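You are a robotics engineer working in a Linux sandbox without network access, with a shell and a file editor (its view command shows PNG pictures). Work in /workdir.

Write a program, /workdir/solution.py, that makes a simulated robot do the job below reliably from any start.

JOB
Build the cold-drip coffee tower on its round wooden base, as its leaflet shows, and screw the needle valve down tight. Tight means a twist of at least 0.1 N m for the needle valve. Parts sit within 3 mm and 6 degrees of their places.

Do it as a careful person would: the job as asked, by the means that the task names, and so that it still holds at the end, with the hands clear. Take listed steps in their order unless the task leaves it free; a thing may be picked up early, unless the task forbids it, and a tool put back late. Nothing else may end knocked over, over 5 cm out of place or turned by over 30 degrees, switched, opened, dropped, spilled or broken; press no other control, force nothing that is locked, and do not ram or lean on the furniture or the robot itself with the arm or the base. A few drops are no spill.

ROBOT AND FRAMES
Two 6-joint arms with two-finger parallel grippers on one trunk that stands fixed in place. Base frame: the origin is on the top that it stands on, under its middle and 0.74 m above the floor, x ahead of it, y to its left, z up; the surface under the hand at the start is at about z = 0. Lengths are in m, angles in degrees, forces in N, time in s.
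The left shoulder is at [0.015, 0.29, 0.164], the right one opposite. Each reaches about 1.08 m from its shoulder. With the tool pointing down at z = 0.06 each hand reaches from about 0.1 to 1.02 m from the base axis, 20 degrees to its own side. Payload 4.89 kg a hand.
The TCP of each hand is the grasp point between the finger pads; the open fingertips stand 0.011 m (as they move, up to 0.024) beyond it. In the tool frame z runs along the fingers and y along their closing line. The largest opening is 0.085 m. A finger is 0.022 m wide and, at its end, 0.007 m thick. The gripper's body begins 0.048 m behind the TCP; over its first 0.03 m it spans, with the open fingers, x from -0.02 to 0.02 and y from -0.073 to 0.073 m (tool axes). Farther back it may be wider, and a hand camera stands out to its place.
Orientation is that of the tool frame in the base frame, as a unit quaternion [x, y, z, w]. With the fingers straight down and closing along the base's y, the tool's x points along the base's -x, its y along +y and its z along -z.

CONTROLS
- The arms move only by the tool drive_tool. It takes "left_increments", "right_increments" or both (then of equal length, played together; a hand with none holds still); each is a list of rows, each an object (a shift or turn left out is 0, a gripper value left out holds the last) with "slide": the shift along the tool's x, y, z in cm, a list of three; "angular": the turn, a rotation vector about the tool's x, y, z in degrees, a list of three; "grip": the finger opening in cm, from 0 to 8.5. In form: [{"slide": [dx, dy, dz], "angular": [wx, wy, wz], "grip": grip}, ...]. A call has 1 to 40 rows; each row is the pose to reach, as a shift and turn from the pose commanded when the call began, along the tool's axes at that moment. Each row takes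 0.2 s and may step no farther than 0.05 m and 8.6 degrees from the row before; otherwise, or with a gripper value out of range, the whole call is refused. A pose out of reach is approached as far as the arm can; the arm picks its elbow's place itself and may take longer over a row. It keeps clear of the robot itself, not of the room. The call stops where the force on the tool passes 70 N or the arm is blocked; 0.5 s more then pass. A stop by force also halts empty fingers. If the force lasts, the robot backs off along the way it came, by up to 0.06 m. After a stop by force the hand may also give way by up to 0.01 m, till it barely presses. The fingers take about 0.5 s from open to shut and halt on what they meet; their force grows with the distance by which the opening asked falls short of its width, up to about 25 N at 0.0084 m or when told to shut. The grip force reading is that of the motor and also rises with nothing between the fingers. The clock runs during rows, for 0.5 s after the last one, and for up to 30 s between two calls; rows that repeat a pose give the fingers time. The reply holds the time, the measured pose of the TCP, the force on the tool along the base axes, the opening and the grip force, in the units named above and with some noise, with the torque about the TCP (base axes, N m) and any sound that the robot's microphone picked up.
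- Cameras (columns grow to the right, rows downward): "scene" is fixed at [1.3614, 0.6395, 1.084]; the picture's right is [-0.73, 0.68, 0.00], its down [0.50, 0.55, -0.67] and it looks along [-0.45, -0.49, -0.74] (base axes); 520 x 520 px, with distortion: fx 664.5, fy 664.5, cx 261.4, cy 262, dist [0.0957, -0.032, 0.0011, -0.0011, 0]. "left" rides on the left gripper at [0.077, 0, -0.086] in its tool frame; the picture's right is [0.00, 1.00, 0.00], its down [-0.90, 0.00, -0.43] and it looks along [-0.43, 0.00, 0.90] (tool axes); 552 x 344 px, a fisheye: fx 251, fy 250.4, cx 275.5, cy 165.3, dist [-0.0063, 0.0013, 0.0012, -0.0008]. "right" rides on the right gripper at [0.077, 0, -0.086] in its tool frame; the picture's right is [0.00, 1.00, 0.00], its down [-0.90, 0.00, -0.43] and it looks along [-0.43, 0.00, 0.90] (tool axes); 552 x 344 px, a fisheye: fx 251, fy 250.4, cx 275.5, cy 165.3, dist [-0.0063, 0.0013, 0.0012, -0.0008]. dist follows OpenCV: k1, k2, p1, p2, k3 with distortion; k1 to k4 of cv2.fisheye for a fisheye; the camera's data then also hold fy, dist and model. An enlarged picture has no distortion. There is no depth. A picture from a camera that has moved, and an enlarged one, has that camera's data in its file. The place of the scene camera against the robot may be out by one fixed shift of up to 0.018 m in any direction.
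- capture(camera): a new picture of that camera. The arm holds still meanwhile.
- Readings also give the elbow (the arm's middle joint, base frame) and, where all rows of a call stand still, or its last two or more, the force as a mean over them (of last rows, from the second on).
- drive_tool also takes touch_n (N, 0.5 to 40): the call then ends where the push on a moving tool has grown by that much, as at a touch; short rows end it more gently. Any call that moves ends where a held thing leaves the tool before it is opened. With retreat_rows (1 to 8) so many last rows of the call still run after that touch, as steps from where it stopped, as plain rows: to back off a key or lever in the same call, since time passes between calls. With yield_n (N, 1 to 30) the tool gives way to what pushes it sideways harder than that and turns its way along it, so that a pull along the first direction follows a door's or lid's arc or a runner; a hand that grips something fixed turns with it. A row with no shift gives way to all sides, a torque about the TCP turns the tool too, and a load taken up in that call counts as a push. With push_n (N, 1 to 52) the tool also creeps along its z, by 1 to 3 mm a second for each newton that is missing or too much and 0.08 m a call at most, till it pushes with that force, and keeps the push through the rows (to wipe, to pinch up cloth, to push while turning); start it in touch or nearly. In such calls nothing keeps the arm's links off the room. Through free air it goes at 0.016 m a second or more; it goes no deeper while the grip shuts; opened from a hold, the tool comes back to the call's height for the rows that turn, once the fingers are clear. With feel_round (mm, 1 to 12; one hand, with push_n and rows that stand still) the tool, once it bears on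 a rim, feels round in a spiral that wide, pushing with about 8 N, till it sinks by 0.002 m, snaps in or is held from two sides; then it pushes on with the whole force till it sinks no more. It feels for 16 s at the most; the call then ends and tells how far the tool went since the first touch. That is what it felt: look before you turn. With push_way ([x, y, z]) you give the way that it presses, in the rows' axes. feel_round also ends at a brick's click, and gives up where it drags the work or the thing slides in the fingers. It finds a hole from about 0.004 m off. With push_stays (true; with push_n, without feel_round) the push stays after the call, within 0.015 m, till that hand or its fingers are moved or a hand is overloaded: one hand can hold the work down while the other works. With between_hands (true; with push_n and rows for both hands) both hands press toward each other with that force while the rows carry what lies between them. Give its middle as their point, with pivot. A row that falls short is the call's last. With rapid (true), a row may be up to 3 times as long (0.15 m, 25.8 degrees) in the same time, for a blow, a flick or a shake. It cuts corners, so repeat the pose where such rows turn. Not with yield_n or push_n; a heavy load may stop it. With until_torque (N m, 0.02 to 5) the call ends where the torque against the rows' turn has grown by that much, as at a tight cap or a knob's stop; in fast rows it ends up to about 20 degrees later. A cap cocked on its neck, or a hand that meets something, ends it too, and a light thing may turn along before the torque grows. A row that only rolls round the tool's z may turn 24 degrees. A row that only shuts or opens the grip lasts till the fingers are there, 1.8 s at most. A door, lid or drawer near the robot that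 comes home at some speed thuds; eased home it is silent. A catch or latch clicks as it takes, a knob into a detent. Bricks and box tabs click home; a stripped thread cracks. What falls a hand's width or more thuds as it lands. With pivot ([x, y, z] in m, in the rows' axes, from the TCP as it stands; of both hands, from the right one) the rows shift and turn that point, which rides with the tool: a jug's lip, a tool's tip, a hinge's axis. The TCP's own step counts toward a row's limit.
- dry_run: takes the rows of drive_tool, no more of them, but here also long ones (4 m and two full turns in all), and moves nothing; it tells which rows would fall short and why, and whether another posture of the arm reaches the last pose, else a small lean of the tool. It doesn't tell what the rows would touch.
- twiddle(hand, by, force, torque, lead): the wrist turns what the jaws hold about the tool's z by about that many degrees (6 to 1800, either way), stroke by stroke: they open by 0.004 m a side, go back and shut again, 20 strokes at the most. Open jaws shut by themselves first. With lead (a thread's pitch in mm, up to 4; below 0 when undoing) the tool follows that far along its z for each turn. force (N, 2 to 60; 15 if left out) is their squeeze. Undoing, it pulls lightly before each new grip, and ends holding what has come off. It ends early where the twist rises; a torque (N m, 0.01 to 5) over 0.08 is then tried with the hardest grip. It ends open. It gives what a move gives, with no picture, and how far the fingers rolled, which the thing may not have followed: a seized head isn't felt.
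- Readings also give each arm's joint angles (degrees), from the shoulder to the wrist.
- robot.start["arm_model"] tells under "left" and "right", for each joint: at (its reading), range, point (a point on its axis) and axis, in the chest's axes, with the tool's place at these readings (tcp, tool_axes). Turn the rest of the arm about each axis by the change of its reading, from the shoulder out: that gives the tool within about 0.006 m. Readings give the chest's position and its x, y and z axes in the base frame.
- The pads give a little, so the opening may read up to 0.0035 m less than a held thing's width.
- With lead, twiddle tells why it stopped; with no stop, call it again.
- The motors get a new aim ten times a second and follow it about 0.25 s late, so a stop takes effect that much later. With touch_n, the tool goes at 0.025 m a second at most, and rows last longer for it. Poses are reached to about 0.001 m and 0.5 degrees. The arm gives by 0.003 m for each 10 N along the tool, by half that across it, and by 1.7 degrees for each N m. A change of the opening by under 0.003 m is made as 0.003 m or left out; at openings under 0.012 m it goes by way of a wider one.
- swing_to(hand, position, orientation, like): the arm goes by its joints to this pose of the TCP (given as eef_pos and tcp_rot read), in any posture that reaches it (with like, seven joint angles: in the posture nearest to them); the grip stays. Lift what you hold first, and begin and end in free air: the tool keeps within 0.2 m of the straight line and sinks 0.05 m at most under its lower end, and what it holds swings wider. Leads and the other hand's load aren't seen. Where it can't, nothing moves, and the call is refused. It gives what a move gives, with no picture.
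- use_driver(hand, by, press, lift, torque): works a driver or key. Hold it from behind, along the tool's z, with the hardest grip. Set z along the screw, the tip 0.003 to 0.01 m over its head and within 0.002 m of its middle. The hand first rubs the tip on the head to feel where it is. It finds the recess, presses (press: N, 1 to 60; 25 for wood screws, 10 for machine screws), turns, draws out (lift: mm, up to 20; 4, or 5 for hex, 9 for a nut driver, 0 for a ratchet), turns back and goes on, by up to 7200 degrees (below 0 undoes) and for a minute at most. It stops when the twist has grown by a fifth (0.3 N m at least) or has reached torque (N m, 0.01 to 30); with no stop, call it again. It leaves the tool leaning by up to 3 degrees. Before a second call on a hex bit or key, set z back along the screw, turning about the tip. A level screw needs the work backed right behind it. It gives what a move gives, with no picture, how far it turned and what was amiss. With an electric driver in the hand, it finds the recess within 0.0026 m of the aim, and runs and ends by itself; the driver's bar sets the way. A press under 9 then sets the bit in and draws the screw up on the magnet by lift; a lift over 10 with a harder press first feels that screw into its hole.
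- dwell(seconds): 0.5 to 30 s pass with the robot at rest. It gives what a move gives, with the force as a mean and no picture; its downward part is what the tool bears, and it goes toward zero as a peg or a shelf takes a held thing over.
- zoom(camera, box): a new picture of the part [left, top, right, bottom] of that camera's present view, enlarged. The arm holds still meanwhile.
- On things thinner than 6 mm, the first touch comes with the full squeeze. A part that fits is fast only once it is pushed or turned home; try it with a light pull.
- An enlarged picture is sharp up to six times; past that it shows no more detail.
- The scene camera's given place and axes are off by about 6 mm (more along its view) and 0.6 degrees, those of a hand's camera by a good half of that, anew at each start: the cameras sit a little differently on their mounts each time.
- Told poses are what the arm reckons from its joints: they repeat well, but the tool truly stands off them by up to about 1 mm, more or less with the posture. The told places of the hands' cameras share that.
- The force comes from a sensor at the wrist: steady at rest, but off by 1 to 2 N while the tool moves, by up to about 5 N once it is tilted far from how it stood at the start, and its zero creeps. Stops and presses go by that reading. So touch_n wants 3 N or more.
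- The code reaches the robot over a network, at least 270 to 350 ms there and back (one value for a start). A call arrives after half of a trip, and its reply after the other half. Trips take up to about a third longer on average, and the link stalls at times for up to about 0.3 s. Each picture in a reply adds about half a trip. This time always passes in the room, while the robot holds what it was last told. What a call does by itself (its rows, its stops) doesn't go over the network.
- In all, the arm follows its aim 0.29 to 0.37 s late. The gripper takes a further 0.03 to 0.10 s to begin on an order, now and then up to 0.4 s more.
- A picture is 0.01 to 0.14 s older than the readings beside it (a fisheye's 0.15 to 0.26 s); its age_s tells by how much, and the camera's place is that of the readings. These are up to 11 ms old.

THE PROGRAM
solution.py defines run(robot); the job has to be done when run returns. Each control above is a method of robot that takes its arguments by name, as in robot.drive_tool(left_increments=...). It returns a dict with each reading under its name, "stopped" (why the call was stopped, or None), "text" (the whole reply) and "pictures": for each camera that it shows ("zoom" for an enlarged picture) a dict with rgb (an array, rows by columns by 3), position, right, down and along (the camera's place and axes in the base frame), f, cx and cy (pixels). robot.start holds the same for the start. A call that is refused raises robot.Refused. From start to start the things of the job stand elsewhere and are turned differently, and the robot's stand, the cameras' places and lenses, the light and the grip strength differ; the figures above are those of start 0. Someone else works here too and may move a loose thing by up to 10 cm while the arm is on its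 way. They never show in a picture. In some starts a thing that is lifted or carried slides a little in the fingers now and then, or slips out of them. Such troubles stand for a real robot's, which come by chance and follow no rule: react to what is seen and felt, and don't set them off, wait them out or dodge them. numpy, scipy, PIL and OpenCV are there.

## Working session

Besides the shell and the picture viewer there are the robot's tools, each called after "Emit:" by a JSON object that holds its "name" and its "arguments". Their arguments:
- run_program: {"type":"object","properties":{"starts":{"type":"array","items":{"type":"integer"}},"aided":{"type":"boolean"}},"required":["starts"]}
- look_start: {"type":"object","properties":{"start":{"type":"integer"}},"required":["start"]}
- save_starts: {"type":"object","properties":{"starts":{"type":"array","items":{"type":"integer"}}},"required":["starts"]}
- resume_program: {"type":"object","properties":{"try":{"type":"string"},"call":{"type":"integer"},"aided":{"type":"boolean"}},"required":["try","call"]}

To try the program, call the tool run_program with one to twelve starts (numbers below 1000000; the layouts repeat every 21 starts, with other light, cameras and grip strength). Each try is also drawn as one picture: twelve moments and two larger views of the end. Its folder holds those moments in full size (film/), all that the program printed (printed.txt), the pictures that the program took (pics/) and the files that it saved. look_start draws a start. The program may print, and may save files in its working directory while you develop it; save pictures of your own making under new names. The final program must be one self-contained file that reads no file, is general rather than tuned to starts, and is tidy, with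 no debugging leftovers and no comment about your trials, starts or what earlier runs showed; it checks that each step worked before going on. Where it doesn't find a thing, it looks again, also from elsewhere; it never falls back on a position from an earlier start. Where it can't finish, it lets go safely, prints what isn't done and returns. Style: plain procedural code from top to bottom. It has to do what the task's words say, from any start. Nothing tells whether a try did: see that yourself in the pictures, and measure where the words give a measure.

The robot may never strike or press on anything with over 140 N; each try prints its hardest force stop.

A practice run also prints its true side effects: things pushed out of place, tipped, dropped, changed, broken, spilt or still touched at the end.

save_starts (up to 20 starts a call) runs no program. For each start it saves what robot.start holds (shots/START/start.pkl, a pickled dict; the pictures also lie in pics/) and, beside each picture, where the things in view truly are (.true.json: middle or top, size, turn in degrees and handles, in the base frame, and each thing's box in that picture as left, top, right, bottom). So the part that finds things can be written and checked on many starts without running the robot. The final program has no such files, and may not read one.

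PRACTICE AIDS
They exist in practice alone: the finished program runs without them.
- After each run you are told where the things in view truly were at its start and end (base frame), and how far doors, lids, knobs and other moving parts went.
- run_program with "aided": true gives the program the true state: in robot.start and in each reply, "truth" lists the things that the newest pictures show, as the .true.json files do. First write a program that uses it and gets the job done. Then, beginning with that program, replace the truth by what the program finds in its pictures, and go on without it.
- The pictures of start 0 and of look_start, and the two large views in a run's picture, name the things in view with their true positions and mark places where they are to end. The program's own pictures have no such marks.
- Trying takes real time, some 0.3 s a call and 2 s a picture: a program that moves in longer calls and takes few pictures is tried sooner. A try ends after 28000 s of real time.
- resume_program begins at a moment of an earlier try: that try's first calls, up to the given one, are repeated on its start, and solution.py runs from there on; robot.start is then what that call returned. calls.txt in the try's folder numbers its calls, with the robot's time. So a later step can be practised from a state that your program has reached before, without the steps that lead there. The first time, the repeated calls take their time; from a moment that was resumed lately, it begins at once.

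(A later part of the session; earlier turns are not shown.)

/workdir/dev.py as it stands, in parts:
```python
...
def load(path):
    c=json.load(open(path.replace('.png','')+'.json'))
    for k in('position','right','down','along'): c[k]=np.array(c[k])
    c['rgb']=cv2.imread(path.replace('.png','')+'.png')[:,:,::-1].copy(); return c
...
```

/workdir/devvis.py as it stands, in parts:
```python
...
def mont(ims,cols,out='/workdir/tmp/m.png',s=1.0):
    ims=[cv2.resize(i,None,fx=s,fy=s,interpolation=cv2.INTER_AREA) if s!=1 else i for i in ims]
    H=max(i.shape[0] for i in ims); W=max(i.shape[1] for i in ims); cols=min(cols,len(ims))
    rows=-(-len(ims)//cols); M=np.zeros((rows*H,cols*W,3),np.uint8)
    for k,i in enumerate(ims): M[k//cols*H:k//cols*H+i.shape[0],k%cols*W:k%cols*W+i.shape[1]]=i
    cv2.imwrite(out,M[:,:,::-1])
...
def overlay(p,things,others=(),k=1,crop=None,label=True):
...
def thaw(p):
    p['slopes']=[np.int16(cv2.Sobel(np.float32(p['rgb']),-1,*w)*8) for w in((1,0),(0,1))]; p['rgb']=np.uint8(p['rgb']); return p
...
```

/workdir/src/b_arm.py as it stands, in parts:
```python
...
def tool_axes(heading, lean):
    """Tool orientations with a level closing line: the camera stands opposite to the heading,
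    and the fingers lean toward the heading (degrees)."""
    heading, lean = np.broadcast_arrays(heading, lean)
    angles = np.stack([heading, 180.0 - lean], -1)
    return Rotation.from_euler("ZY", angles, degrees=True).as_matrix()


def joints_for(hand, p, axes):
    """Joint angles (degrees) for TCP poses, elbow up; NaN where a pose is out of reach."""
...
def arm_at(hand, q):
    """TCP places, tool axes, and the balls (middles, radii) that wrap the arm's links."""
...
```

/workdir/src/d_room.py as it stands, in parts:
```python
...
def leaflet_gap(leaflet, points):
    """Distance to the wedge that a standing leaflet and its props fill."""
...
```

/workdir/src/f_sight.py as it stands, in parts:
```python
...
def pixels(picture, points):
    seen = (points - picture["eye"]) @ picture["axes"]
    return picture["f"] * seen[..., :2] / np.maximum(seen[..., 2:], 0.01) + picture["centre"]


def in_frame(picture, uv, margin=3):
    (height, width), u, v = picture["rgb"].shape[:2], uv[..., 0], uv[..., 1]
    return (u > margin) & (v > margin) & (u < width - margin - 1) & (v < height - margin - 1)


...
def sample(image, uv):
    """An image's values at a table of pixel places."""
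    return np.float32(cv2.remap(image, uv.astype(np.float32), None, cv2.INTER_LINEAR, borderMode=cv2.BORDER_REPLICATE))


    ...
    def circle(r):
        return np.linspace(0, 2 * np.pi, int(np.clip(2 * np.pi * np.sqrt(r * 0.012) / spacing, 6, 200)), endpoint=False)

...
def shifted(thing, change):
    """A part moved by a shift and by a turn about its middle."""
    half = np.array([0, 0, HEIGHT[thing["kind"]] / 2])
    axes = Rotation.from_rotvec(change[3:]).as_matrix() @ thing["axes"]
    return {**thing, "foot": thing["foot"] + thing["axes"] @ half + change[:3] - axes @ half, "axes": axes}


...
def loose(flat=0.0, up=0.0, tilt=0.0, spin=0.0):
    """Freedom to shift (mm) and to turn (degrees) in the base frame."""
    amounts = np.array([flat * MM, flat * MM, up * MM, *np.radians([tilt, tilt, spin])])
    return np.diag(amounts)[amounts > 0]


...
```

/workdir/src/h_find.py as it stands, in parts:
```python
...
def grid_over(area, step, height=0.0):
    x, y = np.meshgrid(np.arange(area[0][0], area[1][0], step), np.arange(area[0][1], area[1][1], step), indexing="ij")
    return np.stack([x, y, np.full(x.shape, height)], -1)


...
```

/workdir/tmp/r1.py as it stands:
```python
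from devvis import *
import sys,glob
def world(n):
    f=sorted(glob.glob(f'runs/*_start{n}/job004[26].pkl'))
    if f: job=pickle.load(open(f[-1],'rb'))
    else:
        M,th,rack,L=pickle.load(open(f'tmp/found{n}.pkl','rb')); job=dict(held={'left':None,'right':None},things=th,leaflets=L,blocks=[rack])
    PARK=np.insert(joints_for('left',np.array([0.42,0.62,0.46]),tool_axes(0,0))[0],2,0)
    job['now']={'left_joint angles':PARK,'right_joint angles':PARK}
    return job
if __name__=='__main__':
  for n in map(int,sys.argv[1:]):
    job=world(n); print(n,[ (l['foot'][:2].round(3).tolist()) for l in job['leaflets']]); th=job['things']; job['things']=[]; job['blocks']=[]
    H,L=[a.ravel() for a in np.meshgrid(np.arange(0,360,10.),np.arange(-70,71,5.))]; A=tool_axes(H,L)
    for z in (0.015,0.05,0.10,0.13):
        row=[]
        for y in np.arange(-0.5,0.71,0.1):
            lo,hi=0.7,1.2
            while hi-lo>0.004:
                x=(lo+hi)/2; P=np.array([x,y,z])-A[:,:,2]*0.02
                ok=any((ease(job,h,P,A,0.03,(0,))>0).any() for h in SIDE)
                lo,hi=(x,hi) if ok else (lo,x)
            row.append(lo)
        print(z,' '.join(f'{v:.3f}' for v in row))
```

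```bash
cd /workdir; cat > tmp/r3.py <<'E'
from r1 import *
job=world(17); job['things']=[]; job['blocks']=[]
for h,P0,Hh,Ll in (('left',[0.98,0,0.085],None,None),('right',[1.0,-0.1,0.085],None,None),('left',[0.93,0,0.012],None,None),('right',[0.96,0,0.085],None,None)):
    H,L=[a.ravel() for a in np.meshgrid(np.arange(0,360,10.),np.arange(-75,76,5.))]; A=tool_axes(H,L)
    P=np.array(P0)-A[:,:,2]*0.022; q=joints_for(h,P,A); ok=~np.isnan(q).any(1); q=q[ok]
    p,ax,links,rad=arm_at(h,q); G=np.array([leaflet_gap(l,links)-rad for l in job['leaflets']]); g=G.min((0,2))
    for k in np.argsort(-g)[:4]:
        l,b=np.unravel_index(G[:,k].argmin(),G[:,k].shape)
        print(h,P0,H[ok][k],L[ok][k],q[k].round(),'gap',round(g[k]*1000),'leaflet',l,'ball',b,links[k,b].round(3),rad[b].round(3),'wrist',links[k,36].round(3))
print(pickle.load(open('shots/0/start.pkl','rb'))['arm_model']['left'])
E
./py tmp/r3.py
```

```text
left [0.98, 0, 0.085] 150.0 -40.0 [ 14.  64.  44. 148.  80. 168.] gap 9 leaflet 0 ball 13 [0.482 0.305 0.331] 0.062 wrist [0.789 0.227 0.224]
left [0.98, 0, 0.085] 330.0 40.0 [ 14.  64.  44. 148.  80. -12.] gap 9 leaflet 0 ball 13 [0.482 0.305 0.331] 0.062 wrist [0.789 0.227 0.224]
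left [0.98, 0, 0.085] 330.0 45.0 [ 14.  64.  49. 156.  79. -11.] gap 8 leaflet 0 ball 13 [0.48  0.308 0.331] 0.062 wrist [0.779 0.234 0.202]
left [0.98, 0, 0.085] 150.0 -45.0 [ 14.  64.  49. 156.  79. 169.] gap 8 leaflet 0 ball 13 [0.48  0.308 0.331] 0.062 wrist [0.779 0.234 0.202]
right [1.0, -0.1, 0.085] 210.0 -30.0 [  8.  64.  38. 130.  79. 161.] gap 10 leaflet 1 ball 21 [ 0.606 -0.335  0.313] 0.039 wrist [ 0.817 -0.304  0.266]
right [1.0, -0.1, 0.085] 30.0 30.0 [  8.  64.  38. 130.  79. -19.] gap 10 leaflet 1 ball 21 [ 0.606 -0.335  0.313] 0.039 wrist [ 0.817 -0.304  0.266]
right [1.0, -0.1, 0.085] 20.0 30.0 [ 10.  64.  39. 132.  85.  -9.] gap 9 leaflet 1 ball 21 [ 0.602 -0.321  0.313] 0.039 wrist [ 0.812 -0.285  0.264]
right [1.0, -0.1, 0.085] 200.0 -30.0 [ 10.  64.  39. 132.  85. 171.] gap 9 leaflet 1 ball 21 [ 0.602 -0.321  0.313] 0.039 wrist [ 0.812 -0.285  0.264]
left [0.93, 0, 0.012] 320.0 30.0 [ 14.  64.  50. 141.  78. -23.] gap 6 leaflet 0 ball 13 [0.479 0.306 0.329] 0.062 wrist [0.774 0.23  0.194]
left [0.93, 0, 0.012] 140.0 -30.0 [ 14.  64.  50. 141.  78. 157.] gap 6 leaflet 0 ball 13 [0.479 0.306 0.329] 0.062 wrist [0.774 0.23  0.194]
left [0.93, 0, 0.012] 310.0 35.0 [ 12.  64.  53. 145.  69. -32.] gap 5 leaflet 0 ball 13 [0.481 0.322 0.328] 0.062 wrist [0.774 0.259 0.18 ]
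left [0.93, 0, 0.012] 130.0 -35.0 [ 12.  64.  53. 145.  69. 148.] gap 5 leaflet 0 ball 13 [0.481 0.322 0.328] 0.062 wrist [0.774 0.259 0.18 ]
right [0.96, 0, 0.085] 220.0 -30.0 [ 14.  64.  37. 129.  77. 157.] gap 8 leaflet 1 ball 22 [ 0.61  -0.277  0.309] 0.039 wrist [ 0.803 -0.229  0.268]
right [0.96, 0, 0.085] 40.0 30.0 [ 14.  64.  37. 129.  77. -23.] gap 8 leaflet 1 ball 22 [ 0.61  -0.277  0.309] 0.039 wrist [ 0.803 -0.229  0.268]
right [0.96, 0, 0.085] 210.0 -30.0 [ 15.  64.  39. 132.  83. 167.] gap 7 leaflet 1 ball 22 [ 0.604 -0.264  0.31 ] 0.039 wrist [ 0.795 -0.212  0.265]
right [0.96, 0, 0.085] 30.0 30.0 [ 15.  64.  39. 132.  83. -13.] gap 7 leaflet 1 ball 22 [ 0.604 -0.264  0.31 ] 0.039 wrist [ 0.795 -0.212  0.265]
{'at': [19.08, 10.03, 0.0, 83.73, 93.79, 89.99, 19.09], 'range': [[-170.0, 170.0], [-95.0, 112.0], [0.0, 0.0], [2.0, 164.0], [-66.0, 273.0], [-170.0, 170.0], [-175.0, 175.0]], 'point': [[0.06, 0.42, 0.0], [0.0149, 0.2896, 0.0], [0.0149, 0.2896, 0.0], [0.1276, 0.3892, 0.4185], [0.4973, 0.2613, 0.3929], [0.4558, 0.1413, 0.3929], [0.5504, 0.1086, 0.293]], 'axis': [[0.0, 0.0, -1.0], [0.3269, 0.9451, 0.0], [0.0, 0.0, 0.0], [0.3269, 0.9451, 0.0], [-0.3269, -0.9451, 0.0], [0.9451, -0.3269, 0.0007], [-0.0006, 0.0004, 1.0]], 'slides': [False, False, False, False, False, False, False], 'tcp': [0.5505, 0.1085, 0.1509], 'tool_axes': [[-1.0, -0.0003, -0.0006], [-0.0003, 1.0, -0.0004], [0.0006, -0.0004, -1.0]]}
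```

```bash
cd /workdir; cat > tmp/h1.py <<'E'
from devvis import *
import glob
ims=[]
for f in ['runs/020_start0/fit026.pkl','runs/020_start0/fit027.pkl','runs/020_start0/fit031.pkl','runs/020_start5/fit027.pkl','runs/013_start8/fit064.pkl']:
    d=pickle.load(open(f,'rb')); p=thaw(d['picture']); t=d['fit']; out=[]
    F=[fit(p,shifted(t,np.r_[0,0,0,0,0,np.radians(a)]),loose(1,1,0.7,1.5),d['others']) for a in (-8,-4,0,4,8)]
    print(f,[(round(np.degrees(Rotation.from_matrix(x['axes']@t['axes'].T).as_rotvec()[2]),1),round(x['agree'],3)) for x in F])
    ims.append(overlay(p,[max(F,key=lambda x:x['agree'])],d['others']))
mont(ims[:3],3,s=0.9)
E
./py tmp/h1.py
```

```text
runs/020_start0/fit026.pkl [(np.float64(-9.3), np.float64(0.54)), (np.float64(-2.2), np.float64(0.594)), (np.float64(-0.0), np.float64(0.614)), (np.float64(0.7), np.float64(0.594)), (np.float64(8.9), np.float64(0.519))]
runs/020_start0/fit027.pkl [(np.float64(-6.0), np.float64(0.597)), (np.float64(-4.2), np.float64(0.661)), (np.float64(-0.9), np.float64(0.58)), (np.float64(4.1), np.float64(0.524)), (np.float64(7.8), np.float64(0.524))]
runs/020_start0/fit031.pkl [(np.float64(-5.7), np.float64(0.636)), (np.float64(-3.6), np.float64(0.668)), (np.float64(-3.0), np.float64(0.657)), (np.float64(4.1), np.float64(0.552)), (np.float64(8.4), np.float64(0.555))]
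runs/020_start5/fit027.pkl [(np.float64(-6.8), np.float64(0.575)), (np.float64(-3.6), np.float64(0.66)), (np.float64(-1.5), np.float64(0.638)), (np.float64(4.0), np.float64(0.519)), (np.float64(8.4), np.float64(0.578))]
runs/013_start8/fit064.pkl [(np.float64(-8.1), np.float64(0.561)), (np.float64(-1.7), np.float64(0.657)), (np.float64(0.2), np.float64(0.672)), (np.float64(1.4), np.float64(0.644)), (np.float64(7.9), np.float64(0.591))]
```

View /workdir/tmp/m.png

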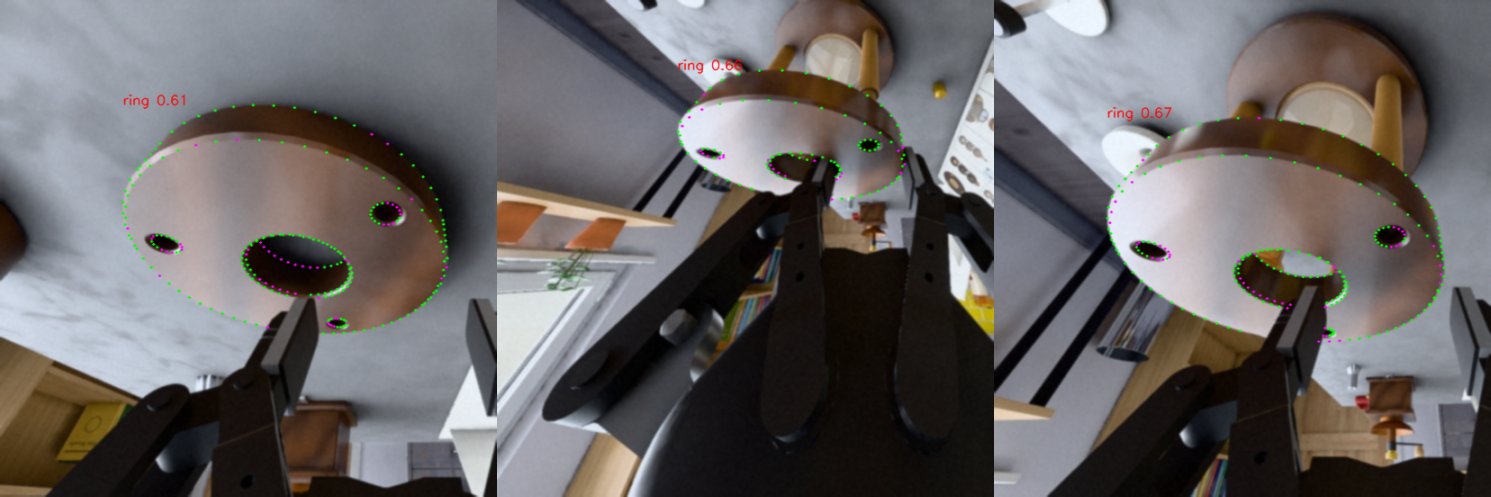

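```bash
cd /workdir; cat > tmp/o1.py <<'E'
from r1 import *
ims=[]
for n,run in ((18,'019'),(12,'018'),(10,'019'),(15,'018')):
    S=[thaw(p) for p in pickle.load(open(f'runs/{run}_start{n}/low.pkl','rb'))]; job=world(n)
    g=grid_over([[0.55,-0.8],[1.15,0.95]],0.002); acc=[]
    for p in S:
        uv=pixels(p,g); c=sample(p['rgb'],uv); c[~in_frame(p,uv)|(((g-p['eye'])@p['axes'])[...,2]<0.1)]=np.nan; acc.append(c)
    im=np.nan_to_num(np.nanmedian(acc,0)).astype(np.uint8).copy()
    for t in job['things']: cv2.circle(im,(int((t['foot'][1]+0.8)/0.002),int((t['foot'][0]-0.55)/0.002)),int(RADIUS[t['kind']]/0.002),(255,0,0),1)
    for y in np.arange(-0.7,0.91,0.1): cv2.putText(im,f'{y:.1f}',(int((y+0.8)/0.002)-10,10),0,0.35,(0,255,0))
    ims.append(im)
mont(ims,1)
E
./py tmp/o1.py 2>/dev/null
```

```text
(no output)
```

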